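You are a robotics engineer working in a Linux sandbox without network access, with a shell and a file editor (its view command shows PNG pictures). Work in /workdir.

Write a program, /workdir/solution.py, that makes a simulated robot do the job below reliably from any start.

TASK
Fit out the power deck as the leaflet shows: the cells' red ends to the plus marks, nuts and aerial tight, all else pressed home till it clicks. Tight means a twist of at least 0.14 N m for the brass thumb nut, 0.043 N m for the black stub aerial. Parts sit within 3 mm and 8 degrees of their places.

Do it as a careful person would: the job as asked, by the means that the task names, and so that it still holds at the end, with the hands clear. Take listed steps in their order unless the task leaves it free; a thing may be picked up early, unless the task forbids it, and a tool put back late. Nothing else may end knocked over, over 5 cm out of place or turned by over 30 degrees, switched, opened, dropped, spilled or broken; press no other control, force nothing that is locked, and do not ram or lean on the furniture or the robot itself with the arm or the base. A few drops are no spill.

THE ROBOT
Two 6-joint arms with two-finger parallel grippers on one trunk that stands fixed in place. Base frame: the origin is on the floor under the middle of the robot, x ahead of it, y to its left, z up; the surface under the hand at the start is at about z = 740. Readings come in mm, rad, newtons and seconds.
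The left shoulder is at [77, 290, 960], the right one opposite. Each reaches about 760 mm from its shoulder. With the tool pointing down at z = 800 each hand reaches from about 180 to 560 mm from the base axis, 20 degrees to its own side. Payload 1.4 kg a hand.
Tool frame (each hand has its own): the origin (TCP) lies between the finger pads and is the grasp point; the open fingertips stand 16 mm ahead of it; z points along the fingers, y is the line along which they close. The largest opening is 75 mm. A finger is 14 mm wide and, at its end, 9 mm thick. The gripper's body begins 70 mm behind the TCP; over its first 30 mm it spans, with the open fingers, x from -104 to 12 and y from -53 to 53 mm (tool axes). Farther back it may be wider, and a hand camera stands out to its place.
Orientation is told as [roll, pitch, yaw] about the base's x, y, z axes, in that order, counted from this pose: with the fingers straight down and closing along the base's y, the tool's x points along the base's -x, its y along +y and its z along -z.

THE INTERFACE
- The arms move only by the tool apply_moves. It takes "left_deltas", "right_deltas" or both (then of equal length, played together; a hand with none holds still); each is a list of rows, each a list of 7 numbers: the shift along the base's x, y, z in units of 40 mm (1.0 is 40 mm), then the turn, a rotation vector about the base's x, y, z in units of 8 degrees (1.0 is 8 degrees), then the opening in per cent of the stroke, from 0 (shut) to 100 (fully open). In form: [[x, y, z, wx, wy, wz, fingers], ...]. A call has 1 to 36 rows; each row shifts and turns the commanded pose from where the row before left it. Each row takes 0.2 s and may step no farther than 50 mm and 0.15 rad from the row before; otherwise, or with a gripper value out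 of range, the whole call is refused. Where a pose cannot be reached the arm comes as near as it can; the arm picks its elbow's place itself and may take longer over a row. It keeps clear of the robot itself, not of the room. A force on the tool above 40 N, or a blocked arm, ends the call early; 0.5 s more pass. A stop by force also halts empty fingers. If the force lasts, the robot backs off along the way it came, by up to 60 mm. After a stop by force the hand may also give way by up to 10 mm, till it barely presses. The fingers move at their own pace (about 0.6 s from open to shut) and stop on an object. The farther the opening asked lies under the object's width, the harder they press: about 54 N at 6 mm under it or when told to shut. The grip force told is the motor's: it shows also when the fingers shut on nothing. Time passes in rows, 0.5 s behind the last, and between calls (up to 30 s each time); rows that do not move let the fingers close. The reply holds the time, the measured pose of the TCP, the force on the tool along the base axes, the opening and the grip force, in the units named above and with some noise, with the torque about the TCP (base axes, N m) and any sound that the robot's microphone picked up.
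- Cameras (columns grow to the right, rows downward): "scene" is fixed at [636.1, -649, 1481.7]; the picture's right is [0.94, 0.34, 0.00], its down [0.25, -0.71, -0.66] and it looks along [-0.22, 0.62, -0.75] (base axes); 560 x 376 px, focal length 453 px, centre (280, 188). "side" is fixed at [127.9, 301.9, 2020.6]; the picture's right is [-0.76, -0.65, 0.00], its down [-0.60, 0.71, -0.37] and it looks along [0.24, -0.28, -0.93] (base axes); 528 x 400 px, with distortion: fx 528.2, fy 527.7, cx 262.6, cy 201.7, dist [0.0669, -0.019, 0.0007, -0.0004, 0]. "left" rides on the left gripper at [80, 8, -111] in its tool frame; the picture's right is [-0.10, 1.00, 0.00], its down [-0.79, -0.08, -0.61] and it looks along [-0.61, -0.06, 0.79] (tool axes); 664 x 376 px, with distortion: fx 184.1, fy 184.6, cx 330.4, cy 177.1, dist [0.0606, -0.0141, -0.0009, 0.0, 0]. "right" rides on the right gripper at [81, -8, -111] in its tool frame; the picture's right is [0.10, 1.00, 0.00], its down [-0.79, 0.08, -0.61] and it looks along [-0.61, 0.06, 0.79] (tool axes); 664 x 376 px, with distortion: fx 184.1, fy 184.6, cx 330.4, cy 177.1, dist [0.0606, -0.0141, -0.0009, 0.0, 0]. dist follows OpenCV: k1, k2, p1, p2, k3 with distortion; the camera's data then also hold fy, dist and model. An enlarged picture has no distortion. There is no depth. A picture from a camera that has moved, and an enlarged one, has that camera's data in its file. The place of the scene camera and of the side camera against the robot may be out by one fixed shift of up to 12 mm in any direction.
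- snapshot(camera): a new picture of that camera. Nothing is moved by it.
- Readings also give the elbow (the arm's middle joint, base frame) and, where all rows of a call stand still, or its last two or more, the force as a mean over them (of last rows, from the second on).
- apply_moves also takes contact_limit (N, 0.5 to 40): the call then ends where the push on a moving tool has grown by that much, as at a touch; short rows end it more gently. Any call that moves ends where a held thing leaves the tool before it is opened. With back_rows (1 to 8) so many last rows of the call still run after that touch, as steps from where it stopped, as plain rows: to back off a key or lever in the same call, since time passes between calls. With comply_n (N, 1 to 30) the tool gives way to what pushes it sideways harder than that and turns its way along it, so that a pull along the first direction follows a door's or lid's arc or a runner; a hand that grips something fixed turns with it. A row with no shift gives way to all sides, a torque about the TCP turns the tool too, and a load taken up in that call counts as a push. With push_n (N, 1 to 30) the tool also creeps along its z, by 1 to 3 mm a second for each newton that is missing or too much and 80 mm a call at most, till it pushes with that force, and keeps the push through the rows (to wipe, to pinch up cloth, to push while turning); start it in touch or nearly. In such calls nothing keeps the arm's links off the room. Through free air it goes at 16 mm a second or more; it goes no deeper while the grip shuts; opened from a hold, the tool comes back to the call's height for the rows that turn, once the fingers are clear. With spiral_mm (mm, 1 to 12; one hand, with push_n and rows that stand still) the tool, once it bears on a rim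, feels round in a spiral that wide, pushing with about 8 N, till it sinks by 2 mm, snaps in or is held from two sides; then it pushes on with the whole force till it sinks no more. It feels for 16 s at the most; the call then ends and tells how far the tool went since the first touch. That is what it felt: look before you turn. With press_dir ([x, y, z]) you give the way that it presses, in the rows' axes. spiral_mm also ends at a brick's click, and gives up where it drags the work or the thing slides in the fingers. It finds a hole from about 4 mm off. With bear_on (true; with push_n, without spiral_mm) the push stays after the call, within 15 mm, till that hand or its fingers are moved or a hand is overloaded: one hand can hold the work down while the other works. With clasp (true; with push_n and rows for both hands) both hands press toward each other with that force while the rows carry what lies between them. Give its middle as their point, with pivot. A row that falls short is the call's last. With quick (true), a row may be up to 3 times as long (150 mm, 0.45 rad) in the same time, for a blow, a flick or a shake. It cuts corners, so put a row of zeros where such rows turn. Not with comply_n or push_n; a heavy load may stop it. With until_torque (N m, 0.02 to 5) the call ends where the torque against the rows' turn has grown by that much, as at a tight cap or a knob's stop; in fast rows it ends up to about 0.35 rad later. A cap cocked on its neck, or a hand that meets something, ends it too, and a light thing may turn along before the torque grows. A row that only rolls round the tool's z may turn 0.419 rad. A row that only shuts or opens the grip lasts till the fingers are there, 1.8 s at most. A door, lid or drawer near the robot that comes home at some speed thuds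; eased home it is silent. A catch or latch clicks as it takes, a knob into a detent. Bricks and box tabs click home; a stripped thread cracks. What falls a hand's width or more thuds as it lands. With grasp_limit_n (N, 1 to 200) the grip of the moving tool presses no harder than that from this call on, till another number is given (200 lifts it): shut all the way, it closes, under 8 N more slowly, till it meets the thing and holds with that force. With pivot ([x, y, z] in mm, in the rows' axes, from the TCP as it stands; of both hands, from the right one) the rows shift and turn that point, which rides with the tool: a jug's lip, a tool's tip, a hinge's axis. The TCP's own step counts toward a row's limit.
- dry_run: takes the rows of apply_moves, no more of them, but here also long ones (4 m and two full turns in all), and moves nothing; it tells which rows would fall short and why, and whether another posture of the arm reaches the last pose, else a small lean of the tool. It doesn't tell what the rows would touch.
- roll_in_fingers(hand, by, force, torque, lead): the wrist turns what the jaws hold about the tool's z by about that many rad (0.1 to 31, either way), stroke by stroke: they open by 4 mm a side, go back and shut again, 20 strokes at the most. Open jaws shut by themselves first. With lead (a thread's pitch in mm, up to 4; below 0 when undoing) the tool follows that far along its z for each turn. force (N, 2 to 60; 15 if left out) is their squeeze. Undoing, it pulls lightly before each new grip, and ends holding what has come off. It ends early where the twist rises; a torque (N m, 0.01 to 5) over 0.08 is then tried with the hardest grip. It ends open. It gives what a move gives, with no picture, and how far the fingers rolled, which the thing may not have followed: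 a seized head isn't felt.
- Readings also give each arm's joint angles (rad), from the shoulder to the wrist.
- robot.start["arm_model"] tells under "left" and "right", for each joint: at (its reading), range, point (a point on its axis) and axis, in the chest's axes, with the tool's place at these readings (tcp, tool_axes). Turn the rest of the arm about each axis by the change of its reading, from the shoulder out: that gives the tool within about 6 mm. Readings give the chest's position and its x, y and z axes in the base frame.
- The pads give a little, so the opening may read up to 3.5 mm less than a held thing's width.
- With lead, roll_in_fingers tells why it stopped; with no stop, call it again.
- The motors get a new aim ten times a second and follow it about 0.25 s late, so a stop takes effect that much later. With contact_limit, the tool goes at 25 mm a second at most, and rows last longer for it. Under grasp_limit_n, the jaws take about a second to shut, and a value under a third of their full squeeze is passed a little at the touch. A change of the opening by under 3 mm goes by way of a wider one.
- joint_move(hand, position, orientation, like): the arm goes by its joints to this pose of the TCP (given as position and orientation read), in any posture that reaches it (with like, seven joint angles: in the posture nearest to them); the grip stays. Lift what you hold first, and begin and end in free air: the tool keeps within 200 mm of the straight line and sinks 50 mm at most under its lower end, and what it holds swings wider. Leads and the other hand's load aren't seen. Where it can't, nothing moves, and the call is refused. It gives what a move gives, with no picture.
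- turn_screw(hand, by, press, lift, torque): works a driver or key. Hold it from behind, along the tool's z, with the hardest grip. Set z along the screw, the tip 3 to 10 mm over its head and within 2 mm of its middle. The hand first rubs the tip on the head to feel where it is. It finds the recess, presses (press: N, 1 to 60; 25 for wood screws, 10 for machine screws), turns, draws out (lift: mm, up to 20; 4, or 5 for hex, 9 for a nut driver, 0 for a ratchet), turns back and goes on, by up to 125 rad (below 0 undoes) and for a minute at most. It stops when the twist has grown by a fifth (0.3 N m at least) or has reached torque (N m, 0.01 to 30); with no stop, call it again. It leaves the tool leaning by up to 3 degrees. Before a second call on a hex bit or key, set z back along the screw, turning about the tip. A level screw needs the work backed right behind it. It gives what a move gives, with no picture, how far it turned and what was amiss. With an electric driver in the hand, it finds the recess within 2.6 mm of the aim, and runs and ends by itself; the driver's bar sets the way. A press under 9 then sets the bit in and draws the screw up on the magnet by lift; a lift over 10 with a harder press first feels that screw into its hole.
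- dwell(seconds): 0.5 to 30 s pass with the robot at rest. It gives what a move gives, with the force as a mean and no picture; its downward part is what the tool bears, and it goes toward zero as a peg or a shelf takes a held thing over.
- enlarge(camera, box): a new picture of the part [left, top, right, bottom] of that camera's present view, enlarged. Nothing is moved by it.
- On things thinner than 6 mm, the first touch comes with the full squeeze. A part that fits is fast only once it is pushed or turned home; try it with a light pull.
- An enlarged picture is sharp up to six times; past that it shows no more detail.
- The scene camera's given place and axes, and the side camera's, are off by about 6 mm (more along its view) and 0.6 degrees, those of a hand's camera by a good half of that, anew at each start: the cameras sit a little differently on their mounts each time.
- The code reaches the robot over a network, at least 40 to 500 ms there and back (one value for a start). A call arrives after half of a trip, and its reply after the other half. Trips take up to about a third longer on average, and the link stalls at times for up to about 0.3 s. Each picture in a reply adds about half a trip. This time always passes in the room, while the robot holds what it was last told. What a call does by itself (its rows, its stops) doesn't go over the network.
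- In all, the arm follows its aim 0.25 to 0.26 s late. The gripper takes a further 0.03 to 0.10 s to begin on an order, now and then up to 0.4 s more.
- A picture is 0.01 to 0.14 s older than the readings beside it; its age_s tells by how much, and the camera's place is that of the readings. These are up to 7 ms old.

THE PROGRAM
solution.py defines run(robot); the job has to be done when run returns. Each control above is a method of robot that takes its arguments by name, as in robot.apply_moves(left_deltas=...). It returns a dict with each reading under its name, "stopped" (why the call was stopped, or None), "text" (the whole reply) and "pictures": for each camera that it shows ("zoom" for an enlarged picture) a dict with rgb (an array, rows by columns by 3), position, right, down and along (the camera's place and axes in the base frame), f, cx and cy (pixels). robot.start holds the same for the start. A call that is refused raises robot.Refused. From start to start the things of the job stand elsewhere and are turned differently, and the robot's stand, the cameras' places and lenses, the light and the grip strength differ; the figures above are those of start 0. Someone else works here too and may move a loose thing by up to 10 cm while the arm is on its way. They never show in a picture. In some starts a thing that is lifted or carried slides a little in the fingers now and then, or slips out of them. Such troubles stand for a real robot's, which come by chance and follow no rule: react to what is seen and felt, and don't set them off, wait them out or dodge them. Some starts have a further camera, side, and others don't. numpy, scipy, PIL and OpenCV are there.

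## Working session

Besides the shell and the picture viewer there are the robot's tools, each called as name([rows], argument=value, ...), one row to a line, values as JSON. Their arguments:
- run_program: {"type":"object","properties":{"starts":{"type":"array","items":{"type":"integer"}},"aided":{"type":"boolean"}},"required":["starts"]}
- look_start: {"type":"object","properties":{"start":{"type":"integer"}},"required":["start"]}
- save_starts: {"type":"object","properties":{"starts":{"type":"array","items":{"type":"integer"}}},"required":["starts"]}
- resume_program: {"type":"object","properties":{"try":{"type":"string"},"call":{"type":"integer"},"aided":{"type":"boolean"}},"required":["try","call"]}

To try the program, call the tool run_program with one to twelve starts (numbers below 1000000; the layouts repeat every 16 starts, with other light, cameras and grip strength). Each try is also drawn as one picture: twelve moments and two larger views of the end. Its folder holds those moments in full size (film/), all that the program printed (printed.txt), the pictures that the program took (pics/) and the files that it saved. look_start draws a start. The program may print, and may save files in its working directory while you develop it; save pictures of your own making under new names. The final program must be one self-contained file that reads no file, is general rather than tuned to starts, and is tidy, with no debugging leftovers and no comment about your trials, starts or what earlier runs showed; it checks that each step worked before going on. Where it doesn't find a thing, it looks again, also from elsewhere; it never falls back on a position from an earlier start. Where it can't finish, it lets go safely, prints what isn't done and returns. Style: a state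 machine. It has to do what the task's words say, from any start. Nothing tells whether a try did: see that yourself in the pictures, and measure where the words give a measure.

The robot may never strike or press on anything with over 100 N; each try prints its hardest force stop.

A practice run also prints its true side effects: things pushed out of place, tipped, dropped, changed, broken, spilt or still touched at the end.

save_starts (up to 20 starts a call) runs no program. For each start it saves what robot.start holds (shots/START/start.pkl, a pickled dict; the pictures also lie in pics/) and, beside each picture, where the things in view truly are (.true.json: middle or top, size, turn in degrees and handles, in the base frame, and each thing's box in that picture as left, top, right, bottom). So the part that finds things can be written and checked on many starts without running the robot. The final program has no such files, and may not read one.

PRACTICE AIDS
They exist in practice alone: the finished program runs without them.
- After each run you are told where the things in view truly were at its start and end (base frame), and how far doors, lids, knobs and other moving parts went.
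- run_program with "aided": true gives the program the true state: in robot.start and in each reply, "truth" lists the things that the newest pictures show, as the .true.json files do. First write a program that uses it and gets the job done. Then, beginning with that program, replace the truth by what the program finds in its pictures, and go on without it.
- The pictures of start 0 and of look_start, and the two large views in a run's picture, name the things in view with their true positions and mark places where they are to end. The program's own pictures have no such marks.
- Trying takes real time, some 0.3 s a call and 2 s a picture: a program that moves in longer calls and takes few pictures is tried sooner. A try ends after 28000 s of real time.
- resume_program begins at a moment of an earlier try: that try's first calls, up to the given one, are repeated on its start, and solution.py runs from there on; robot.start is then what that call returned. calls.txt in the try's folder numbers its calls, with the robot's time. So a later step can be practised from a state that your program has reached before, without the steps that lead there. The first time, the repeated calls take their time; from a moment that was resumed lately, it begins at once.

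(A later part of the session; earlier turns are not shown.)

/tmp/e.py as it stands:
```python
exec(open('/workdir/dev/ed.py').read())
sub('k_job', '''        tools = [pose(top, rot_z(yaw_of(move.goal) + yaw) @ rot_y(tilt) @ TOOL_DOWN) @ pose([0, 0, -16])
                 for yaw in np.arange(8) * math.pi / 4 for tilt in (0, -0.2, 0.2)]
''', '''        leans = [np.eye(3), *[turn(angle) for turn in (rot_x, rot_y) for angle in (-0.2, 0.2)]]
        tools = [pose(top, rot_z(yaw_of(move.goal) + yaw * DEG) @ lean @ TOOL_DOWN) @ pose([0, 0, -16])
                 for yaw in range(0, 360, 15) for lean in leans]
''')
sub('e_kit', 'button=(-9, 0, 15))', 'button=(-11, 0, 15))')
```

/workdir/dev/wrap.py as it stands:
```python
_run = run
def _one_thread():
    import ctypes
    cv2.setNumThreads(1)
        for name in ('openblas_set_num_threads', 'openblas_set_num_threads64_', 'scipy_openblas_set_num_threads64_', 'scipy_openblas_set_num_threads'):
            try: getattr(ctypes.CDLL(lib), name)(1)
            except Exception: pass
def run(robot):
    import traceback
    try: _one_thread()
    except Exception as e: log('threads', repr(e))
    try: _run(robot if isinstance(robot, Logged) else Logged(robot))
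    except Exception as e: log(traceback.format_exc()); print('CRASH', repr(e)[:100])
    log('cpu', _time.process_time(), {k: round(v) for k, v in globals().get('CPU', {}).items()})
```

```bash
cd /workdir; cat src/f_arm.py src/i_move.py
```

```text
# ---------------------------------------------------------------------------
# The arms. The motors' readings are some degrees off, so each arm learns its
# own errors from its pictures of the deck; all other code uses true poses.
# ---------------------------------------------------------------------------

class ArmModel:
    """Where the tool and its camera truly are at given joint readings."""

    FOOT, OFFSET, SAG, PLAY, MOUNT = slice(0, 6), slice(6, 12), slice(12, 16), slice(16, 22), slice(22, 28)
    SPREAD = np.r_[25, 25, 12, 1 * DEG, 1 * DEG, 3 * DEG, [2 * DEG] * 6, [1.5 * DEG] * 4,
                   [0.08 * DEG] * 6, 3, 3, 6, [0.35 * DEG] * 3]

    def __init__(self, kinematics, told_mount):
        self.kinematics, self.told_mount = kinematics, told_mount
        self.covariance = np.diag(self.SPREAD ** 2)
        self.sightings, self.barred = [], []
        self.set_errors(np.zeros(len(self.SPREAD)))

    def set_errors(self, errors):
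        """From the errors follow `foot`, how the whole arm is displaced, and `mount`, the camera's pose in the tool's frame."""
        at = pose(self.kinematics.points[0])
        self.errors, self.foot = errors, at @ twist(errors[self.FOOT]) @ inv(at)
        self.mount = self.told_mount @ twist(errors[self.MOUNT])

    def loads(self, q):
        """About what torque the arm's own weight puts on joints 2 to 5."""
        tool, points, axes = self.kinematics.frames(q)
        weights = np.array([1, 1, 0.6, 1]) / 1000
        middles = np.array([(points[1] + points[2]) / 2, (points[2] + points[3]) / 2, points[4], apply(tool, [0, 0, -100])])
        levers = np.array([weights[j - 1:] @ (middles[j - 1:] - points[j]) for j in range(1, 5)])
        return axes[1:5, 1] * levers[:, 0] - axes[1:5, 0] * levers[:, 1]

    def bend(self, q, sense):
        return self.errors[self.OFFSET] + self.errors[self.PLAY] * sense + np.r_[0, self.errors[self.SAG] * self.loads(q), 0]

    def tool(self, q, sense):
        return self.foot @ self.kinematics.forward(q + self.bend(q, sense))

    def joints(self, tool, sense):
        """The readings at which the tool is truly at this pose; None if it is out of reach."""
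        true = self.kinematics.inverse(inv(self.foot) @ tool)
        return None if true is None else true - self.bend(true - self.bend(true, sense), sense)

    def margin(self, tool):
        """How far the nearest joint is from its end at this pose; negative if the arm cannot or could not get there."""
        told = inv(self.foot) @ tool
        true = self.kinematics.inverse(told)
        if true is None or any(norm(tool[:3, 3] - other[:3, 3]) < 20 and apart(tool, other) < 25 for other in self.barred):
            return -1.0
        readings = true - self.errors[self.OFFSET]
        room = self.room_to_body(told)
        if room < 0 or (room < 30 and self.room_to_body(self.kinematics.forward(readings)) < 0):
            return -1.0
        return self.kinematics.margin(readings)

    def room_to_body(self, tool):
        """How far the gripper keeps from the trunk, the arms' feet and the beam under them, which only the camera may pass over."""
        corners = gripper(20).corners
        x, y, z = apply(tool, corners).T
        x, y = x - self.kinematics.foot[0], np.abs(y) - abs(self.kinematics.foot[1])
        beam = np.maximum(x - 105, np.maximum(y - 120, z - np.where(corners[:, 0] > 50, 857, 885)))
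        trunk = np.maximum(x - np.where(z > 960, 60, 10), y - 30)
        return min(beam.min(), trunk.min(), np.hypot(x, y).min() - 58)

    def predict(self, q, sense, where):
        """A thing's pose in the camera's frame and its derivative by the errors; q is None for the tool's own fingers."""
        slopes = np.zeros((6, len(self.SPREAD)))
        if q is None:
            seen = inv(self.mount) @ where
        else:
            tool, points, axes = self.kinematics.frames(q + self.bend(q, sense))
            camera = self.foot @ tool @ self.mount
            seen, points, axes = inv(camera) @ where, apply(self.foot, points), axes @ self.foot[:3, :3].T
            joints = np.vstack([np.cross(axes, where[:3, 3] - points).T, axes.T])
            slopes[:, self.FOOT] = motion_at(where[:3, 3] - points[0])
            slopes[:, self.OFFSET], slopes[:, self.PLAY] = joints, joints * sense
            slopes[:, self.SAG] = joints[:, 1:5] * self.loads(q)
            slopes = np.kron(np.eye(2), camera[:3, :3].T) @ slopes
        slopes[:, self.MOUNT] = motion_at(seen[:3, 3])
        return seen, -slopes

    def learn(self, q, sense, where, seen, covariance):
        """Take in that a thing at `where` showed at `seen`, and solve for the errors again."""
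        self.sightings.append((q, sense, where, seen, np.linalg.inv(covariance)))
        for width in (1e4, 100, 15) if len(self.sightings) < 12 else (15,):
            information, pull = np.diag(self.SPREAD ** -2), -self.errors / self.SPREAD ** 2
            for q, sense, where, seen, weight in self.sightings:
                expected, slopes = self.predict(q, sense, where)
                miss = difference(expected, seen)
                weighted = slopes.T @ weight / (1 + miss @ weight @ miss / width)
                information, pull = information + weighted @ slopes, pull + weighted @ miss
            self.covariance = np.linalg.inv(information)
            self.set_errors(self.errors + self.covariance @ pull)


class Trouble(Exception):
    """An arm did not get where it was sent."""


class Slip(Trouble):
    """A part has left the fingers."""


class Ear:
    """Keeps count of the clicks of parts going home and the pops of parts coming loose, and notes where the last pop was."""

    def __init__(self):
        self.clicks = self.pops = self.last_click = 0
        self.popped_at = None

    def hear(self, sounds, place):
        for sound in sounds.split(', '):
            if sound in ('snap', 'click'):
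                self.last_click = self.clicks = self.clicks + 1
            elif sound == 'pop':
                self.last_click, self.pops, self.popped_at = 0, self.pops + 1, place


class Hand:
    """One arm with its gripper and camera.

    `aim` is the commanded pose, `sense` the side of its play that each joint lies on, and `drift` what the last
    picture showed of an error that the model does not explain.
    """

    STROKE = 75.0
    STIFFNESS = 2.2        # newtons for each mm that the commanded pose lies beyond a touch
    WRIST_STIFFNESS = 10   # N m for each rad
    GIVE = 0.16            # mm for each newton that the arm bends unseen by its motors

    def __init__(self, robot, side, ear):
        self.robot, self.side, self.ear = robot, side, ear
        self.kinematics = Kinematics(robot.start, side)
        self.lens = robot.start['pictures'][side]
        self.q, self.sense, self.drift = np.array(robot.start[side + '_joint angles'])[JOINTS], np.zeros(6), np.zeros(3)
        self.opening, self.balance, self.held = self.STROKE, np.ones(3), None
        self.note(robot.start)
        self.aim = self.reading
        self.model = ArmModel(self.kinematics, inv(self.reading) @ Picture(self.lens).told)

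    def note(self, reply, corners=()):
        """Take in a reply; `corners` are joint readings that the arm has passed on its way."""
        self.time, self.gap, self.squeeze = reply['t'], reply[self.side + '_finger_gap'], reply[self.side + '_grip_force']
        self.force = np.array(reply.get(self.side + '_mean force', reply[self.side + '_contact_force']))
        self.torque = np.array(reply[self.side + '_wrist_torque'])
        self.reading = tool_pose(reply[self.side + '_position'], reply[self.side + '_orientation'])
        now = self.kinematics.inverse(self.reading)
        for q in (*corners, np.array(reply[self.side + '_joint angles'])[JOINTS] if now is None else now):
            self.q, self.sense = q, np.clip(self.sense + (q - self.q) / (0.1 * DEG), -1, 1)

    @property
    def bent(self):
        """The shift by which the arm gives way as it presses down."""
        return -DOWN * self.GIVE * max(0.0, self.force[2] - 1.5)

    @property
    def tool(self):
        return shifted(self.model.tool(self.q, self.sense), self.drift + self.bent)

    @property
    def camera(self):
        return self.tool @ self.model.mount

    @property
    def lag(self):
        """The shift and turn by which the commanded pose lies beyond the readings."""
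        return (difference(self.reading, self.aim).reshape(2, 3) @ self.model.foot[:3, :3].T).ravel()

    @property
    def commanded(self):
        """Where the tool would be if nothing held it back."""
        return moved(shifted(self.tool, -self.bent), self.lag)

    @property
    def twist(self):
        """The torque with which the last joint turns clockwise, reckoned from how far it stays behind."""
        return self.WRIST_STIFFNESS * self.kinematics.axes[5, 2] * (self.q[5] - self.kinematics.inverse(self.aim)[5])

    @property
    def deck_sightings(self):
        return sum(q is not None for q, *_ in self.model.sightings)

    @property
    def home(self):
        """A pose out of the way of the work and of the other arm."""
        side = np.sign(self.kinematics.foot[1])
        return self.model.foot @ pose(self.kinematics.foot + [175, side * 130, 1000], rot_z(side * 0.5) @ TOOL_DOWN)

    def play(self, steps, corners=(), **options):
        """Send steps of the commanded pose, in mm and rad along the axes of the readings."""
        percent = float(np.clip(100 * self.opening / self.STROKE, 0, 100))
        for first in range(0, len(steps), 36):
            batch = steps[first:first + 36]
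            rows = [[*(step[:3] / 40).tolist(), *(step[3:] / (8 * DEG)).tolist(), percent] for step in batch]
            reply = self.robot.apply_moves(**{self.side + '_deltas': rows}, **options)
            self.note(reply, [q for row, q in corners if first <= row < first + 36])
            self.ear.hear(reply.get('heard', ''), self.tool[:3, 3])
            self.aim = functools.reduce(moved, batch, self.aim)
            why = reply['stopped'] or next((key for key in reply if 'out of reach' in key), '')
            if why or 'heard' in reply: log('   said', why[:90], reply.get('heard', ''))  # dev
            if why:
                self.aim = self.reading
            if self.held and self.gap < self.held.width - 5:
                self.held = None
                raise Slip('a part slipped out of the fingers')
            if why and (self.held or 'left the tool' not in why):
                raise Trouble(why)
            if why:
                break

    def joints(self, tool):
        q = self.model.joints(shifted(tool, -self.drift), self.sense)
        if q is None:
            raise Trouble('a pose is out of reach')
        return q

    def follow(self, joints, corners=(), **options):
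        """Play a path given as joint readings, from where the arm is."""
        poses, steps = [self.aim] + [self.kinematics.forward(q) for q in joints], []
        for step in (difference(a, b) for a, b in zip(poses, poses[1:])):
            parts = math.ceil(max(norm(step[:3]) / 49, norm(step[3:]) / 0.148, 0.1))
            steps += [step / parts] * parts
        self.play(steps, corners, **options)

    def line(self, target, pace=10.0, **options):
        """Move straight to a pose, by about `pace` mm a row, easing in and out."""
        start = self.commanded
        way, bend = difference(start, target), np.abs(self.joints(target) - self.joints(start))[:4].max()
        rows = math.ceil(1.2 * max(norm(way[:3]), 100 * norm(way[3:]), 220 * bend, 0.1) / pace)
        self.follow([self.joints(moved(start, way * share)) for share in eased(rows)], **options)

    def path(self, targets):
        """Joint readings, row by row, that lead through these poses and ease in and out at each; and the corners."""
        path, corners = [self.q], []
        for target in targets:
            start, end = path[-1], self.joints(target)
            rows = math.ceil(1.5 * max(self.kinematics.length(start, end), np.abs(end - start)[:3].max() / 0.16)) + 1
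            corners.append((len(path) - 1, start))
            path += [start + (end - start) * share for share in eased(rows)]
        return path[1:], corners

    def swing(self, *targets):
        """Move through free air, by the joints."""
        self.drift = np.zeros(3)
        self.follow(*self.path(targets))
        if not self.near(targets[-1]):
            self.play([np.zeros(6)] * 4)
        if not self.near(targets[-1]):
            self.aim = self.reading
            raise Trouble('the arm fell short')
        self.aim = moved(self.aim, 0.2 * difference(self.aim, self.reading))

    def near(self, target):
        miss = difference(self.tool, target)
        return norm(miss[:3]) < 15 and norm(miss[3:]) < 5 * DEG

    def shift(self, by, **options):
        """Shift the commanded pose, whatever the arm has done so far."""
        self.line(shifted(self.commanded, by), **options)

    def settle(self, target, within=0.5):
        """Move straight to a pose, and make up for what the joints' friction leaves undone."""
        self.line(target)
        for _ in range(2):
            miss = difference(self.tool, target)[:3]
            if norm(miss[:2]) < within and abs(miss[2]) < 2:
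                break
            self.shift(0.5 * miss)

    def advance(self, target, way=DOWN, step=3.0):
        """Go along a line to a pose in short steps, or till the tool meets something. Tells whether it met something."""
        free = np.clip(self.force[2], 1, 3)
        for _ in range(40):
            before = self.tool
            miss = difference(before, target)[:3]
            ahead = miss @ way
            if ahead < 0.6:
                break
            stride = min(step, ahead)
            self.shift(way * stride + 0.4 * (miss - ahead * way))
            held_back = self.lag[:3] @ way > 2.6 and difference(before, self.tool)[:3] @ way < 0.5 * stride + 0.1
            if held_back or self.force[2] > free + 2.8:
                return True
        return False

    def bear(self, force):
        """Lean straight down, on what the tool touches, with about so many newtons."""
        for _ in range(3):
            if abs(force - self.force[2]) > 1.3:
                self.shift(DOWN * np.clip((force - self.force[2]) / self.STIFFNESS, -10, 3))

    def press(self, most):
        """Push down ever harder, up to so many newtons or till something clicks."""
        clicks = self.ear.clicks
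        for _ in range(20):
            if self.ear.clicks > clicks or self.force[2] > most:
                break
            self.shift(DOWN * 2.2)
            log('    push', self.tool[2, 3] - DECK_Z, self.force, self.lag[:3], self.gap)  # dev

    def grip(self, opening, squeeze=200):
        self.opening = opening
        self.play([np.zeros(6)], grasp_limit_n=squeeze)

    def look(self, point, width):
        """An enlarged picture from this hand's camera, centred on a point and about so many mm wide there."""
        lens = self.lens
        matrix = np.array([[lens['f'], 0, lens['cx']], [0, lens.get('fy', lens['f']), lens['cy']], [0, 0, 1]])
        seen = apply(inv(self.camera), [point])
        middle = cv2.projectPoints(seen, np.zeros(3), np.zeros(3), matrix, np.array(lens.get('dist', [0.0] * 5)))[0].ravel()
        size = np.array(lens['rgb'].shape[1::-1])
        half = size / np.clip(size[0] / lens['f'] * norm(seen) / width, 1.2, 6) / 2
        middle = np.clip(middle, half, size - half)
        reply = self.robot.enlarge(camera=self.side, box=[*(middle - half).tolist(), *(middle + half).tolist()])
        return Picture(reply['pictures']['zoom'], self.balance)

    def blockers(self):
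        """What of the hand itself is in its camera's way."""
        return [(hand_in_view(round(self.gap)), inv(self.model.mount), 1.0)]

    def bulk(self):
        """The shape of the hand with what it holds, in the tool's frame."""
        shape = gripper(round(max(self.gap, self.opening)))
        return Shape(shape.solids + [self.held.kind.bounds.placed(self.held.pose)], 50) if self.held else shape

    def sight(self, picture, shape, where, blockers=(), on_tool=False):
        """Match a shape whose true pose is known, and learn the arm's errors from it. Tells whether it matched."""
        q, common = (None, ([0.15, 0.3, 1.0], 0.5)) if on_tool else (self.q, (0.25, 0.08))
        where = where if on_tool else shifted(where, -self.bent)
        guess, slopes = self.model.predict(q, self.sense, where)
        covariance = slopes @ self.model.covariance @ slopes.T + np.linalg.inv(spread(guess, 0.7, 0.2))
        fit = locate(picture, shape, guess, covariance, blockers, good=0.7)
        log('sight', self, fit, guess)  # dev
        if fit.score < (0.55 if apart(guess, fit.pose) < 4 else 0.68) or fit.count < (60 if on_tool else 150):
            return False
        drift = np.diag([0.0 if on_tool else 0.6 ** 2] * 3 + [0] * 3)
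        doubt = fit.doubt(*common) + drift
        self.model.learn(q, self.sense, where, fit.pose, doubt)
        miss = difference(self.model.predict(q, self.sense, where)[0], fit.pose)
        self.drift = -self.camera[:3, :3] @ (drift @ np.linalg.solve(doubt, miss))[:3]
        return True


# ---------------------------------------------------------------------------
# Getting about: safe ways for a hand, and good places to look from
# ---------------------------------------------------------------------------

def lifted(hand, tool, rise, pull):
    """A pose raised and drawn in toward the arm's foot."""
    outward = np.r_[(tool[:3, 3] - hand.model.foot[:3, :3] @ hand.kinematics.foot)[:2], 0]
    return shifted(tool, [0, 0, rise] - unit(outward) * np.clip(norm(outward) - 330, 0, pull))


def room_at(hand, obstacles, shape, tool):
    """How far a hand keeps from everything, the table included."""
    return min(*obstacles.clearance(shape, tool), apply(tool, shape.corners)[:, 2].min() - TABLE_Z)


def closeness(hand, obstacles, shape, way, limit):
    """How much nearer than it should a hand comes to things along a way, summed till that passes a limit."""
    ends, tools = (hand.tool, way[-1]), [hand.model.tool(q, hand.sense) for q in [hand.q, *hand.path(way)[0]]]
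    rooms, total = [room_at(hand, obstacles, shape, tool) for tool in ends], 0.0
    for before, after in zip(tools, tools[1:]):
        length = apart(before, after) / 12
        for share in np.arange(math.ceil(length), 0, -1) / max(1, math.ceil(length)):
            tool = moved(before, difference(before, after) * share)
            wanted = min(15, *(room + 0.3 * apart(tool, end) - 1 for room, end in zip(rooms, ends)))
            room = room_at(hand, obstacles, shape, tool)
            total += (max(0, wanted - room) + 20 * max(0, min(wanted, 3) - room)) * length / math.ceil(length)
        total += 40 * (min(apart(after, end) for end in ends) > 30 and hand.model.margin(after) < 0)
        if total > limit:
            break
    return total


def route(hand, obstacles, target):
    """The poses by way of which a hand best gets to a target: it may rise, draw in, back off or pass its home pose."""
    start, shape, best = hand.tool, hand.bulk(), (math.inf, [target])
    for rise, pull, back, by_home in ((0, 0, 0, 0), (20, 0, 0, 0), (45, 0, 0, 0), (90, 0, 0, 0), (0, 0, 70, 0), (60, 60, 0, 0),
                                      (130, 130, 0, 0), (60, 0, 0, 1), (110, 110, 0, 1)):
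        ends = [lifted(hand, tool @ pose([0, 0, -back]), np.clip(TABLE_Z + 90 + rise - tool[2, 3], 0, rise), pull)
                for tool in (start, target)]
        way = [tool for tool, near in zip(ends, (start, target)) if norm(tool - near) > 5 and hand.model.margin(tool) > 0]
        way[len(way) // 2:len(way) // 2] = [hand.home] * by_home
        best = min(best, (closeness(hand, obstacles, shape, way + [target], best[0]), way + [target]), key=lambda option: option[0])
        if best[0] < 1:
            break
    log('route', hand.side, rise, pull, back, by_home, round(best[0]))  # dev
    return best[1]


def viewpoint(hand, obstacles, point, slant=0.0):
    """The tool's pose for a good look down at a point, and a measure of how coarse that look is."""
    foot, mount, options = hand.kinematics.foot, hand.model.mount, []
    backs = -60, 0, 60, 120, 200, 250, 300, 400
    for back, side, height, dip in itertools.product(backs, (0, -130, 130), (290, 370, 460), (12, 0, 24)):
        outward = unit(np.r_[(point - foot)[:2], 0])
        eye = point - outward * back + np.cross([0, 0, side], outward) + [0, 0, height]
        facing = rot_z(math.atan2(*(eye - foot)[1::-1]))
        ahead, _, below = (point - eye) @ facing
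        turn = facing @ rot_y(-np.clip(math.atan2(ahead, -below) - dip * DEG, -25 * DEG, 50 * DEG)) @ rot_z(slant) @ TOOL_DOWN
        x, _, z = (point - eye) @ turn
        off_middle = abs(math.atan2(-x, z) / DEG - 13)
        if off_middle < 10:
            coarseness = norm(point - eye) ** 2 / height - 1.2 * slant * side + 2 * off_middle
            options.append((coarseness, pose(eye - turn @ mount[:3, 3], turn)))
    for coarseness, tool in sorted(options, key=lambda option: option[0]):
        if hand.model.margin(tool) > 0.08 and room_at(hand, obstacles, gripper(12), tool) > 15:
            return coarseness, tool
    return math.inf, None


def calibration_poses(hand, bench):
    """Safe and varied poses of the tool from which its camera has the deck in view."""
    chance, obstacles, poses = np.random.default_rng(0), bench.obstacles(), []
    corners = apply(bench.deck, [(x, y, 0) for x in (-90, 90) for y in (-40, 40)])
    body = hand.blockers()[0][0]
    for _ in range(6000):
        azimuth, radius, height, tilt, lean, roll = chance.uniform([-1.6, 200, 830, -0.2, -0.45, -1.8], [1.6, 560, 990, 0.8, 0.45, 1.8])
        tool = pose(hand.kinematics.foot, rot_z(azimuth)) @ pose([radius, 0, height], rot_y(-tilt) @ rot_x(lean) @ rot_z(roll) @ TOOL_DOWN)
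        camera = tool @ hand.model.mount
        seen = apply(inv(camera), corners)
        eye = apply(inv(bench.deck), camera[:3, 3])
        if ((np.abs(seen[:, :2]) < seen[:, 2:] * [1.2, 0.8]).all() and norm(eye[:2]) < 1.2 * eye[2] and norm(eye) < 520
                and not body.hides(apply(inv(tool), corners), hand.model.mount[:3, 3], 4).any()
                and hand.model.margin(tool) > 0.15 and room_at(hand, obstacles, gripper(12), shifted(tool, [0, 0, -15])) > 15):
            poses.append(tool)
            if len(poses) == 120:
                break
    return poses


def information_gain(hand, deck, tool):
    """How much a sighting of the deck from this pose would tell of the arm's errors."""
    seen, slopes = hand.model.predict(hand.joints(tool), np.zeros(6), deck)
    far = norm(seen[:3, 3]) / 300
    weight = spread(seen, [0.5 * far, 0.5 * far, 0.8 * far], [0.35 * far, 0.25 * far, 0.15 * far])
    return np.linalg.slogdet(np.eye(6) + weight @ slopes @ hand.model.covariance @ slopes.T)[1]
```

```bash
cd /workdir; sed -i "s#sub('k_job'#sub('src/k_job.py'#; s#sub('e_kit'#sub('src/e_kit.py'#" /tmp/e.py; python3 /tmp/e.py; cat dev/fake.py; dev/mk.sh dev/x_run.py dev/t3.py dev/var.py dev/wrap.py; (OPENBLAS_NUM_THREADS=1 python3 dev/fake.py 0 5 > /tmp/f1.txt 2>&1 &) ; OPENBLAS_NUM_THREADS=1 python3 dev/fake.py 12 7 > /tmp/f2.txt 2>&1; tail -n 15 /tmp/f1.txt /tmp/f2.txt
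```

```text
# logic test without the simulator: the world is as the program believes it
import sys,os; os.makedirs('/tmp/fake',exist_ok=True)
exec(open('/workdir/dev/st.py').read()); import json,time
LAY={int(k):v for k,v in json.load(open('/workdir/dev/layouts.json')).items()}
DK={n:(380,40,-90) for n in range(16)}; DK.update({0:(380,-60,-90),6:(330,-110,-90),9:(380,-110,-90),12:(346,262,-45),**{k:(330,-10,-90) for k in (3,4,10,11,15)}})
NAMES={'green main board':BOARD,'brass thumb nut':NUT,'teal round cell':CELL,'orange cell clamp':CLAMP,'finned motor driver':DRIVER,'green charger module':CHARGER,'red fuse':RED_FUSE,'blue fuse':BLUE_FUSE,'black relay':RELAY,'grey radio receiver':RECEIVER,'black stub aerial':AERIAL,'yellow arming link':LINK}
OUT=[]
def log(*a):
    if a[0] in ('plan','replan','pivot','TROUBLE','no plan','  span') or os.environ.get('V'): OUT.append(' '.join(str(round(x,1)) if isinstance(x,float) else str(x) for x in a))
class Fake:
    class Refused(Exception): pass
    def __init__(s,n):
        s.start=pickle.load(open(f'/workdir/shots/{n}/start.pkl','rb')); s.r={k:v for k,v in s.start.items() if k!='pictures'}; s.calls=s.rows=0; s.turned=0
        s.aim={h:tool_pose(s.r[h+'_position'],s.r[h+'_orientation']) for h in ('left','right')}
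    def apply_moves(s,grasp_limit_n=None,**kw):
        (k,rows),=kw.items(); h=k[:-7]; hand=[x for x in s.job.hands if x.side==h][0]; job=s.job; s.calls+=1; s.rows+=len(rows); before=s.aim[h]
        for r in rows:
            assert norm(r[:3])*40<=50 and norm(r[3:6])*8*DEG<=.15,r
            s.aim[h]=moved(s.aim[h],np.r_[np.array(r[:3])*40,np.array(r[3:6])*8*DEG])
            if hand.kinematics.inverse(s.aim[h]) is None: OUT.append('UNREACHABLE ROW')
        p=s.aim[h].copy(); low=apply(p,gripper(20).corners)[:,2].min()-TABLE_Z; rep=dict(s.r,stopped=None,text=''); gap=rows[-1][6]*.75
        if hand.held:
            w=p@hand.held.pose; low=min(low,hand.held.kind.lowest(w)-TABLE_Z)
            if job.move.seat is not None and norm((w-job.move.goal)[:2,3])<4: low=min(low,(w-job.move.goal)[2,3]-(4.5 if hand.held.kind is NUT else 2.5)*bool(hand.held.kind.thread))
            if s.state=='gauge': low=min(low,(w-job.move.goal)[2,3])
        if gap==0 and s.state!='push_home': gap=job.move.grasp.width-1
        s.r['t']+=1.2+.2*len(rows)
        push=max(0,-low); p[2,3]+=push*(1-.16*2.2); T=0.04
        if push>3 and hand.held and hand.held.kind.clicks and not job.clicked and job.move.seat: rep['heard']='snap'
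        if s.state=='screw' and rows[-1][6]==0:
            s.turned-=sum(r[5] for r in rows)*8*DEG
            if s.turned>12: T=0.4 if s.turned>17 else .15; p=turned_about(p[:3,3],rot_z(T/10))@p
        elif s.state!='screw': s.turned=0
        s.r.update({h+'_position':p[:3,3].tolist(),h+'_orientation':Rotation.from_matrix(p[:3,:3]@TOOL_DOWN).as_euler('xyz').tolist(),h+'_finger_gap':gap,h+'_contact_force':[0,0,2.2*push],h+'_wrist_torque':[0,0,T]})
        rep.update(s.r); return rep
class V: camera=np.eye(4); blockers=[]
Bench.view=lambda s,hand,*a,**k:V; Bench.observe=Bench.measure_board=lambda *a:None
class Match:
    def __init__(s,view,thing,*a,**k):
        s.thing=Thing(thing.kind,thing.pose); s.agreement=s.score=s.support=.9; s.fit=s
        if JOB[0].move.stroke and JOB[0].move.hand.held : s.support=-apart(thing.pose,JOB[0].move.hand.tool@inv(JOB[0].move.stroke.after))
JOB=[None]
def world(n):
    r=Fake(n); job=JOB[0]=r.job=Job(r); x,y,a=DK[n]; b=job.bench=Bench(pose([x,y,749],rot_z(a*DEG))); L=apply(inv(b.deck),b.places)
    for h in job.hands: h.model.sightings=[(0,)]*(5 if n!=12 or h.side=='left' else 0)
    b.ceiling[(L[...,1]<280)&(L[...,1]>-140)&(L[...,0]>-310)&(L[...,0]<330)]=0; b.seen[:]=True; b.mat[(L[...,1]<230)&(L[...,1]>-100)&(L[...,0]>-230)&(L[...,0]<260)]=True
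    for t in LAY[n]:
        if t['name'] in NAMES:
            K=NAMES[t['name']]; p=pose([*t['centre'][:2],TABLE_Z],rot_z(t['yaw']*DEG))@K.usual.rest
            if K is CELL: p[2,3]+=t['foot_top_z'][0]-740
            b.things.append(Thing(K,p)); b.ceiling[np.linalg.norm((b.places-t['centre'])[...,:2],axis=2)<K.radius+40]=0
    only=os.environ.get('ONLY')
    if only:
        first=min(i for i,s in enumerate(SEATS) if any(w in s.kind.name for w in only.split(',')))
        for s in SEATS[:first]: b.things.remove(b.loose(s.kind)[0]); b.set_fitted(s,b.goal(s))
        Job.empty_seats=property(lambda j:[s for s in SEATS if s not in j.bench.fitted and any(w in s.kind.name for w in only.split(','))])
    job.sought={}; return r,job
def go(r,job):
    state=job.choose
    while state:
        r.state=getattr(state,'__name__','recover')
        try: state=state()
        except Trouble as e: OUT.append('in '+r.state); state=functools.partial(job.recover,e)
def brief():
    import re
    s=' | '.join(OUT); OUT.clear()
    s=re.sub(r'(plan [^|]*) rough',r'RR \1',s)
    s=re.sub(r'plan (?:\w+ )?(\w{3,4})\w* ([lr])\w+ tilt ([\d.]+) cost ([\d.]+) seat (None)?[^|]*',lambda m:'%s %s%.0f(%s)%s '%(m[1],m[2].upper(),float(m[3]),m[4],'>' if m[5] else ''),s)
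    s=re.sub(r'pivot wall \[ *([-\d.]+) +([-\d.]+)[^]]*\] lean ([\d.]+) slant ([-\d.]+) by ([\d.]+)[^|]*',lambda m:'P%.0f,%.0f/%.0f/%.0f '%(float(m[1]),float(m[2]),float(m[3]),float(m[5])),s)
    s=re.sub(r'replan tilt ([\d.]+) cost ([\d.]+) (None)?[^|]*',lambda m:'r%.0f(%s)%s '%(float(m[1]),m[2],'>' if m[3] else ''),s)
    return re.sub(r'  span (\d+) \d+',r's\1',s).replace('| ','')
if __name__=='__main__':
  for n in map(int,sys.argv[1:]):
    r,job=world(n); t=time.time(); go(r,job); print(n,'\n'.join(OUT) if os.environ.get('V') else brief(),'calls',r.calls,'rows',r.rows,'t',round(r.r['t']),job.failure,len(job.empty_seats),'%.0fs'%(time.time()-t),flush=True)
3064 solution.py
==> /tmp/f1.txt <==
0 boar L22(2.6) nut R0(0.4) s30 nut R41(4.7)> nut R0(0.4) s30 cell L0(0.1) cell L8(0.1) clam R0(0.0) char R0(0.5) driv R0(0.1) driv R0(0.3) RR fuse R30(10.0)> fuse R49(4.3) P115,-46/45/45 replan tilt 1.7 cost -2.3 [ -4.  -16.    1.7] False fuse R90(7.4)> fuse R41(4.0) P115,-46/45/41 replan tilt 2.0 cost -2.3 [-26.  -16.    1.7] False rela R8(0.4) rece L0(5.3)> rece L22(2.3) link R0(0.0) aeri R30(3.6)> aeri R0(0.2) s30 calls 599 rows 2791 t 1277 None 0 36s

==> /tmp/f2.txt <==
12 boar L0(0.5) nut L0(0.4) s30 nut L0(0.4) s31 cell L41(4.1)> cell L0(0.1) cell L8(0.1) clam L0(0.0) char L8(1.0) driv L8(0.3) driv L0(0.1) fuse L90(6.9)> fuse L41(3.6) P0,-55/45/41 replan tilt 2.0 cost -2.365454 [ -4.  -16.    1.7] False RR fuse L0(8.5)> fuse L41(4.0) P0,-55/45/41 replan tilt 2.0 cost -2.3238304 [-26.  -16.    1.7] False rela L30(3.3) rece L0(1.1) link L30(1.9) aeri L0(0.5) s30 calls 581 rows 2570 t 1211 None 0 28s
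7 boar L0(0.5) nut L30(4.4)> nut R0(0.4) s29 nut R0(0.9) s30 cell L0(3.1)> cell L8(0.2) cell L0(0.1) clam R22(1.2) char L30(5.0)> char R0(0.5) driv L0(0.1) driv L0(0.1) fuse R112(9.0)> fuse L41(3.6) P0,-55/45/41 replan tilt 2.0 cost -2.6 [ -4.  -16.    1.7] False fuse R82(7.6)> fuse L41(4.0) P0,-55/45/41 replan tilt 2.0 cost -2.3 [-26.  -16.    1.7] False rela R34(2.5) rece L0(2.2) link R0(0.0) aeri R0(0.5) s30 calls 607 rows 3022 t 1333 None 0 30s
```

```bash
cd /workdir; cat src/g_find.py src/h_bench.py
```

```text
# ---------------------------------------------------------------------------
# Finding things
# ---------------------------------------------------------------------------

SURE = 0.55
ON_TABLE = np.linalg.inv(spread(np.eye(4), [4, 4, 3], [2.5, 2.5, 8]))


class Thing:
    """Something on the bench: its pose, the covariance of that, and how well it matched when last seen.

    `runners_up` are other poses that matched nearly as well, in its own frame.
    """

    def __init__(self, kind, where, covariance=ON_TABLE, quality=1.0):
        self.kind, self.pose, self.covariance, self.quality = kind, where, covariance, quality
        self.examined, self.runners_up = False, []

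    @property
    def middle(self):
        return apply(self.pose, self.kind.middle)

    def near(self, other, margin=0.0):
        return norm(other.middle - self.middle) < other.kind.radius + self.kind.radius + margin

    @property
    def posture(self):
        """That posture of its kind which the thing is nearest to."""
        return max(self.kind.postures, key=lambda posture: posture.rest[2, :3] @ self.pose[2, :3])

    def settled(self):
        """The thing set level, if it is all but level in one of its postures."""
        up, rest = self.pose[2, :3], self.posture.rest[2, :3]
        if rest @ up < math.cos(6 * DEG) and self.kind is not CELL:
            return self
        turn = rot(np.cross(rest, up))
        turn = self.pose[:3, :3] @ (turn @ rot(np.cross(rest, turn.T @ up)))
        return Thing(self.kind, pose(self.middle - turn @ self.kind.middle, turn), self.covariance, self.quality)

    def lookalikes(self):
        """What the thing may be mistaken for: itself turned by quarters where it lies, and its runners-up."""
        quarters = (1, 2, 3) if self.kind.fold == 1 or abs(self.pose[2, 2]) < 0.9 else (1,) * (self.kind.fold == 2)
        poses = [turned_about(self.middle, rot_z(k * math.pi / 2)) @ self.pose for k in quarters]
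        return [Thing(self.kind, where) for where in poses + [self.pose @ other for other in self.runners_up]]

    def blocker(self, camera, margin=0.5):
        return self.kind.shape, inv(camera) @ self.pose, margin


class Load(Thing):
    """A part between the fingers, with its pose in the tool's frame; `gauged` once a touch has shown its depth."""

    def __init__(self, kind, where, width):
        super().__init__(kind, where)
        self.width, self.gauged, self.replans, self.picked_at = width, False, 0, self.middle

    @property
    def tilt(self):
        """The angle between the fingers and the way in which the part goes in."""
        return math.acos(np.clip(-self.pose[2, 2], -1, 1))

    def may_lie_at(self, where):
        return norm(apply(where, self.kind.middle) - self.picked_at) < 9 + 0.15 * self.kind.radius

    def update(self, seen, camera):
        """Take in a sighting. A gauged part keeps its depth, unless it has slid."""
        sight, change = unit(seen[:3, 3] - camera[:3, 3]), seen[:3, 3] - self.pose[:3, 3]
        self.gauged = self.gauged and norm(np.cross(sight, change)) < 1.5
        self.pose = shifted(seen, -sight * (change @ sight) * self.gauged)


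class Match:
    """A thing fitted to a view near where it was thought to be; with `search`, anywhere that its covariance allows."""

    def __init__(self, view, thing, blockers=(), search=False):
        shape, picture, axes = thing.kind.shape, view.picture, np.kron(np.eye(2), view.camera[:3, :3])
        blockers = view.blockers + list(blockers)
        guess, covariance = inv(view.camera) @ thing.pose, axes.T @ thing.covariance @ axes
        information = np.linalg.inv(covariance)
        self.fit = fit = (locate(picture, shape, guess, covariance, blockers) if search else
                          Fit(picture, shape, guess, guess, information, blockers, (8, 5, 3), 300))
        self.thing = Thing(thing.kind, view.camera @ fit.pose, thing.covariance, 0.0)
        self.agreement = self.likeness = 0.0
        if fit.count < 30:
            return
        self.thing.covariance = axes @ np.linalg.inv(np.linalg.inv(fit.doubt(0.4, 0.5)) + information) @ axes.T
        surface, solids = shape.surface_from(inv(fit.pose)[:3, 3], 150)
        pixels, shown = picture.pixels(apply(fit.pose, surface)), view.at(view.free, apply(self.thing.pose, surface))
        rgb = picture.sample(pixels[None])[0]
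        colours, matt = view.cues.likeness(shape.colours[solids], rgb), shown & (shape.colours[solids] != STEEL)
        # Steel mirrors its surroundings, so its colour tells little against the rest.
        colours[~matt] = np.maximum(colours[~matt], 0.8 * colours[matt].sum() / max(matt.sum(), 5))
        self.agreement = fit.score ** 1.5 * min(1, 0.2 + colours[shown].sum() / max(shown.sum(), 1))
        self.inside, self.around = view.masks(shape, fit.pose)
        if len(self.around):
            foreign = matt & ~POSSIBLE[np.unique(shape.colours)[:, None], colour_bins(rgb)].any(0)
            solid = min(1.0, 1.35 - view.table.flat[self.inside].mean()) * np.clip(1.15 - 2.5 * foreign.mean(), 0.3, 1)
            self.likeness = self.agreement * picture.contains(pixels, 14).mean() * shown.mean() ** 0.5 * solid
            rim = picture.soft.reshape(-1, 3)[self.around]
            unlike = view.cues.likeness(np.setdiff1d(shape.colours, STEEL)[:, None], rim).max(0) < 0.5
            self.stands_out = (self.likeness - 0.1) * unlike * (self.likeness > 0.8)

    def rate(self, explained):
        """The quality of the match: a thing also has to end where its shape does."""
        if self.likeness:
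            ends = np.maximum(explained.flat[self.around], self.stands_out).mean()
            self.thing.quality = self.likeness * min(1.0, ends + 0.05) ** 2
        return self.thing.quality


class View:
    """A picture of the bench from a known place, with masks of what is free to see, of the bare table and of its mat."""

    def __init__(self, picture, camera, deck, blockers, hidden):
        self.picture, self.camera, self.blockers, self.free = picture, camera, blockers, ~hidden
        self.cues = Cues(picture, 2, 16, hidden)
        red, green, blue = np.moveaxis(cv2.medianBlur(picture.rgb.clip(0, 255).astype(np.uint8), 7).astype(np.float32), 2, 0)
        light = red + green + blue + 1
        warmth, plain = (red - blue) / light, np.abs(green / light - 0.33) < 0.04
        table_or_mat = plain & (((warmth > 0.08) & (warmth < 0.28)) | ((warmth < -0.13) & (warmth > -0.28)))
        light /= np.median(light[table_or_mat]) if table_or_mat.mean() > 0.02 else 350
        pixels = np.mgrid[:picture.size[1], :picture.size[0]][::-1].transpose(1, 2, 0)
        in_front = apply(inv(deck), ground(picture, camera, pixels))[..., 1] < 220
        bare = (table_or_mat & (light > 0.45)) | (plain & (np.abs(warmth) < 0.13) & (light > 1.05) & in_front)
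        _, labels, sizes, _ = cv2.connectedComponentsWithStats(bare.astype(np.uint8), connectivity=4)
        self.bare = bare & (sizes[labels, cv2.CC_STAT_AREA] > 2500)
        self.table, self.explained = self.bare & table_or_mat, self.bare | hidden
        self.mat = self.table & self.free & (warmth < 0)

    def at(self, mask, points, border=0):
        """A mask's values where these points show; false outside the picture."""
        pixels = np.round(self.picture.pixels(apply(inv(self.camera), points))).astype(int)
        x, y = np.moveaxis(np.clip(pixels, 0, self.picture.size - 1), -1, 0)
        return self.picture.contains(pixels, border) & mask[y, x]

    def masks(self, shape, where):
        """The pixels of a shape and those of a narrow band round it, as flat indices."""
        inside = self.picture.covered([(shape, where, 0)]).astype(np.uint8)
        inner, outer = (cv2.dilate(inside, np.ones((2 * round(mm * self.picture.f / where[2, 3]) + 1,) * 2)) for mm in (2, 5))
        return np.flatnonzero(inside), np.flatnonzero(outer > inner)

    def explain(self, thing):
        self.explained |= self.picture.covered([thing.blocker(self.camera, 2.5)])

    def candidates(self, postures):
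        """Rough matches of (kind, posture) pairs wherever the picture shows something not yet explained."""
        picture, found = self.picture, []
        step = self.cues.shrink * (2 * self.cues.reach + 1)
        busy = cv2.blur((~self.explained).astype(np.float32), (step + 10, step + 10))
        for pixel in np.mgrid[step // 2:picture.size[0]:step, step // 3:picture.size[1]:step].reshape(2, -1).T:
            if busy[pixel[1], pixel[0]] < 0.01 or norm(ground(picture, self.camera, pixel) - self.camera[:3, 3]) > 800:
                continue
            for kind, posture in postures:
                score, where = posture.match(self.cues, self.camera, pixel)
                if score > 0.13:
                    found.append(Thing(kind, where, ON_TABLE, score))
        kept = []
        for thing in sorted(found, key=lambda thing: -thing.quality):
            rivals = [other for other in kept if norm(other.middle - thing.middle) < 0.8 * other.kind.radius]
            twins = [other.posture for other in rivals if other.kind is thing.kind]
            lead = 3.5 if len(twins) < 3 or thing.posture is thing.kind.at_rest else 1.4
            if thing.posture not in twins and all(other.quality < lead * thing.quality for other in rivals):
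                _, around = self.masks(thing.kind.shape, inv(self.camera) @ thing.pose)
                if len(around) and self.explained.flat[around].mean() > (0.1 if thing.quality > 0.35 else 0.45):
                    kept.append(thing)
        return kept

    def refined(self, candidate):
        """The match of a candidate; a middling one may have settled an edge or a quarter turn off, and is tried again."""
        match = Match(self, candidate)
        if match.likeness < 0.4 or match.rate(self.explained) > 0.8:
            return match
        others = [Match(self, other) for other in match.thing.lookalikes() if candidate.kind.radius < 25]
        return max(match, Match(self, candidate, search=True), *others, key=lambda match: match.rate(self.explained))

    def find(self, postures):
        """The things that the picture shows. Of near equals, the match that explains more edges gets the pixels."""
        matches, found = [self.refined(candidate) for candidate in self.candidates(postures)], []
        taken = np.zeros(self.free.size, bool)
        while matches:
            top = max(matches, key=lambda match: match.rate(self.explained)).thing
            if top.quality <= 0.3:
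                break
            rivals = [match for match in matches if match.thing.quality > max(0.3, 0.6 * top.quality)
                      and norm(match.thing.middle - top.middle) < 0.6 * min(match.thing.kind.radius, top.kind.radius)]
            best = max(rivals, key=lambda match: match.thing.quality * max(1, match.fit.support))
            best.thing.runners_up = [inv(best.thing.pose) @ match.thing.pose for match in rivals
                                     if match is not best and match.thing.kind is best.thing.kind]
            found.append(best.thing)
            if best.thing.quality > 0.5:
                self.explain(best.thing)
            taken[best.inside] |= best.thing.kind is not STAND
            matches = [m for m in matches if m is not best and m.likeness and taken[m.inside].mean() < 0.4]
        return found


# ---------------------------------------------------------------------------
# What is known of the bench
# ---------------------------------------------------------------------------

class Obstacles:
    """Points on the things that are known, and on top of whatever may stand where the table was not seen."""

    def __init__(self, known, unknown):
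        self.known = known
        self.clouds = [np.ascontiguousarray(cloud[np.argsort(cloud[:, 2])].T) for cloud in (known, unknown)]

    def clearance(self, shape, where, within=16):
        """How far a shape keeps from the known and from the unknown."""
        corners, into, distances = apply(where, shape.corners), inv(where), []
        low, high = corners.min(0) - within, corners.max(0) + within
        for cloud in self.clouds:
            x, y, _ = cloud = cloud[:, np.searchsorted(cloud[2], low[2]):]
            near = cloud[:, (x > low[0]) & (x < high[0]) & (y > low[1]) & (y < high[1])].T
            distances.append(shape.distance(apply(into, near)).min(initial=within) if len(near) else within)
        return np.array(distances)


class Bench:
    """The deck with what is fitted to it, the loose things round it, and a map of how high all else may stand."""

    STEP, MIDDLE, DECK_SIZE = 5.0, np.array([124, 72]), np.array([272, 124])

    def __init__(self, deck):
        self.deck, self.assembly, self.fitted = deck, DECK.shape, {}
        self.things, self.doubted, self.rests = [], [], []
        x, y = (np.indices((248, 196)) - self.MIDDLE[:, None, None]) * self.STEP
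        self.places = apply(deck, np.stack([x, y, np.full_like(x, TABLE_Z - DECK_Z)], -1))
        self.ceiling = np.where(y > 200, 400.0, np.where(np.abs(x) > 330, 120.0, 70.0))
        self.seen = (np.abs(np.stack([x, y], -1)) < self.DECK_SIZE / 2).all(2)
        self.ceiling[self.seen] = 0
        self.mat = np.zeros_like(self.seen)

    def goal(self, seat):
        return self.deck @ self.fitted.get(seat.on, np.eye(4)) @ seat.pose

    def beside(self, seat):
        """The shift from a seat to a free spot as high."""
        return self.deck[:3, :3] @ seat.beside

    def set_fitted(self, seat, where):
        """Note the pose of the part in a seat, or None for an empty one."""
        self.fitted.pop(seat, None)
        if where is not None:
            self.fitted[seat] = inv(self.deck) @ where
        parts = [solid.placed(place) for other, place in self.fitted.items() for solid in other.kind.shape.solids]
        self.assembly = Shape(DECK.shape.solids + parts)

    def loose_count(self, kind):
        return sum(seat.kind is kind and seat not in self.fitted for seat in SEATS) if kind in KINDS else 1

    def loose(self, kind):
        """The best sightings of a kind, as many as there can be."""
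        return sorted((t for t in self.things if t.kind is kind), key=lambda t: -t.quality)[:self.loose_count(kind)]

    def obstacles(self, without=None):
        known = [apply(self.deck, self.assembly.cloud)]
        known += [apply(t.pose, t.kind.shape.cloud) for t in self.things + self.rests
                  if t is not without and (t.quality > 0.5 or not self.over_deck(t))]
        unknown = ndimage.binary_opening(self.ceiling > 0, np.ones((3, 3)))
        heights = np.minimum(self.ceiling, 2.5 * self.STEP * ndimage.distance_transform_edt(unknown))
        sparse = (np.indices(heights.shape) % 2 == 0).all(0)
        tops = (self.places + heights[..., None] * [0, 0, 1])[unknown & (sparse | (heights < 60))]
        return Obstacles(np.vstack(known), tops)

    def over_deck(self, thing):
        return (np.abs(apply(inv(self.deck), thing.middle)[:2]) < self.DECK_SIZE / 2).all()

    def screens(self, thing, eye):
        """The other things that lie close by a thing, or between it and an eye."""
        sight = np.linspace(thing.middle, eye, 12)[:-2]
        return [other for other in self.things if other is not thing and other.quality > 0.5
                and np.linalg.norm(sight - other.middle, axis=1).min() < other.kind.radius + thing.kind.radius]

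    def hidden_share(self, thing, eye):
        """How much of a thing the deck and other things hide from an eye."""
        points = apply(thing.pose, thing.kind.shape.cloud[::len(thing.kind.shape.cloud) // 12])
        screens = [(self.assembly, self.deck)] + [(other.kind.shape, other.pose) for other in self.screens(thing, eye)]
        return np.any([shape.hides(apply(inv(where), points), apply(inv(where), eye), -1) for shape, where in screens], 0).mean()

    def rest(self, thing, eye):
        """Slide a thing along the line of sight to where it rests: on the table, the cells' stand or the deck."""
        low = thing.kind.lowest(thing.pose) - TABLE_Z
        ray = (thing.middle - eye) / (thing.middle - eye)[2]
        thing.pose = shifted(thing.pose, ray * (10 * (thing.kind is BOARD and low > 5) - low))
        supports = [(self.assembly, self.deck)] + [(STAND_BASE, stand.pose) for stand in self.loose(STAND) if stand is not thing]
        for _ in range(45 * (thing.kind is not STAND)):
            points = apply(thing.pose, thing.kind.shape.cloud[::3])
            if all(shape.distance(apply(inv(where), points)).min() > -1.2 for shape, where in supports):
                break
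            thing.pose = shifted(thing.pose, ray)

    def view(self, hand, point, width, deck_hides=True):
        """A picture from a hand's camera, placed by the deck if enough of that shows."""
        picture, blockers = hand.look(point, width), hand.blockers()
        held = [hand.held.blocker(hand.model.mount, 3)] if hand.held else []
        hand.sight(picture, self.assembly, self.deck, blockers + held)
        hidden, deck = picture.covered(blockers), inv(hand.camera) @ self.deck
        if deck_hides:
            hidden |= picture.covered([(self.assembly, deck, 1.0)]) & ~strange(picture, self.assembly, deck)
            blockers += [(self.assembly, deck, -0.3)]
        return View(picture, hand.camera, self.deck, blockers, hidden)

    def measure_board(self, hand):
        """Measure where the board has come to lie, since it has some play on its studs."""
        board = Thing(BOARD, self.deck @ self.fitted[BOARD_SEAT])
        picture = hand.look(board.middle, 210)
        nuts = [Thing(NUT, self.goal(seat)).blocker(hand.camera) for seat in self.fitted if seat.kind is NUT]
        blockers = hand.blockers() + nuts
        if hand.sight(picture, DECK.shape, self.deck, blockers + [board.blocker(hand.camera, 1.5)]):
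            guess = inv(hand.camera) @ board.pose
            fit = Fit(picture, BOARD.shape, guess, guess, spread(guess, 1, [0.2, 0.2, 0.7]), blockers, (10, 6, 4, 3))
            where = at_height(hand.camera @ fit.pose, hand.camera, board.pose[2, 3])
            log('board', fit.score, fit.count, untwist(inv(self.goal(BOARD_SEAT)) @ hand.camera @ fit.pose) / [1, 1, 1, DEG, DEG, DEG], untwist(inv(self.goal(BOARD_SEAT)) @ where)[:2])  # dev
            if fit.score > 0.6 and apart(where, self.goal(BOARD_SEAT)) < 3:
                self.set_fitted(BOARD_SEAT, level(where, where[2, 3]))

    def raised(self, hand, point):
        """How much higher than it belongs a point of the deck shows."""
        picture, guess = hand.look(point, 110), inv(hand.camera) @ self.deck
        blockers = hand.blockers() + [hand.held.blocker(hand.model.mount, 3)]
        fit = locate(picture, self.assembly, guess, np.linalg.inv(spread(guess, [0.7, 0.7, 2], [2, 1.5, 0.3])), blockers)
        return apply(hand.camera @ fit.pose @ inv(self.deck), point)[2] - point[2]

    def observe(self, hand, point, postures):
        """Look at the bench round a point, and bring the list of things and the map up to date."""
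        view = self.view(hand, point, 430)
        for thing in self.loose(STAND):
            if thing.quality > SURE:
                view.explain(thing)
                postures = [(kind, posture) for kind, posture in postures if kind is not STAND]
        found, sought = view.find(postures), {kind for kind, _ in postures}
        vacant = view.bare | ~(view.free | view.picture.covered(hand.blockers()))
        for old in list(self.things):
            twins = [new for new in found if new.kind is old.kind and norm(new.middle - old.middle) < 8 + 0.5 * old.kind.radius]
            points = apply(old.pose, old.kind.shape.cloud[::8])
            in_full = view.at(view.free, points, 20).mean() > 0.9
            if twins and not in_full and twins[0].quality < old.quality:
                found.remove(twins[0])
            elif twins or view.at(vacant, points).mean() > 0.6 or (in_full and old.kind in sought):
                self.things.remove(old)
        for thing in found:
            thing.examined = norm(thing.middle - point) < 30
            doubts = sum(other.kind is thing.kind and other.near(thing, -other.kind.radius) for other in self.doubted)
            thing.quality *= 0.7 ** (doubts if thing.quality < 0.65 else doubts // 3)
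        self.things += found
        for thing in sorted(found, key=lambda thing: thing.kind is not STAND):
            self.rest(thing, view.camera[:3, 3])
            if thing.kind is BOARD and thing.quality > SURE and thing.pose[2, 3] > TABLE_Z + 5:
                self.rests = [Thing(REST, level(thing.pose, TABLE_Z))]
        for thing in self.rests:
            view.explain(thing)
        clear = view.explained & view.free
        for height in (0, 10, 25, 50, 90, 150):
            self.ceiling = np.where(view.at(clear, self.places + [0, 0, height]), np.minimum(self.ceiling, height), self.ceiling)
        self.seen |= view.at(view.free, self.places, 30) | view.at(clear, self.places)
        self.mat |= view.at(view.mat, self.places)
        log('observe', hand.side, apply(inv(self.deck), point), [(t.kind.name, round(float(t.quality), 2)) for t in found])  # dev
```

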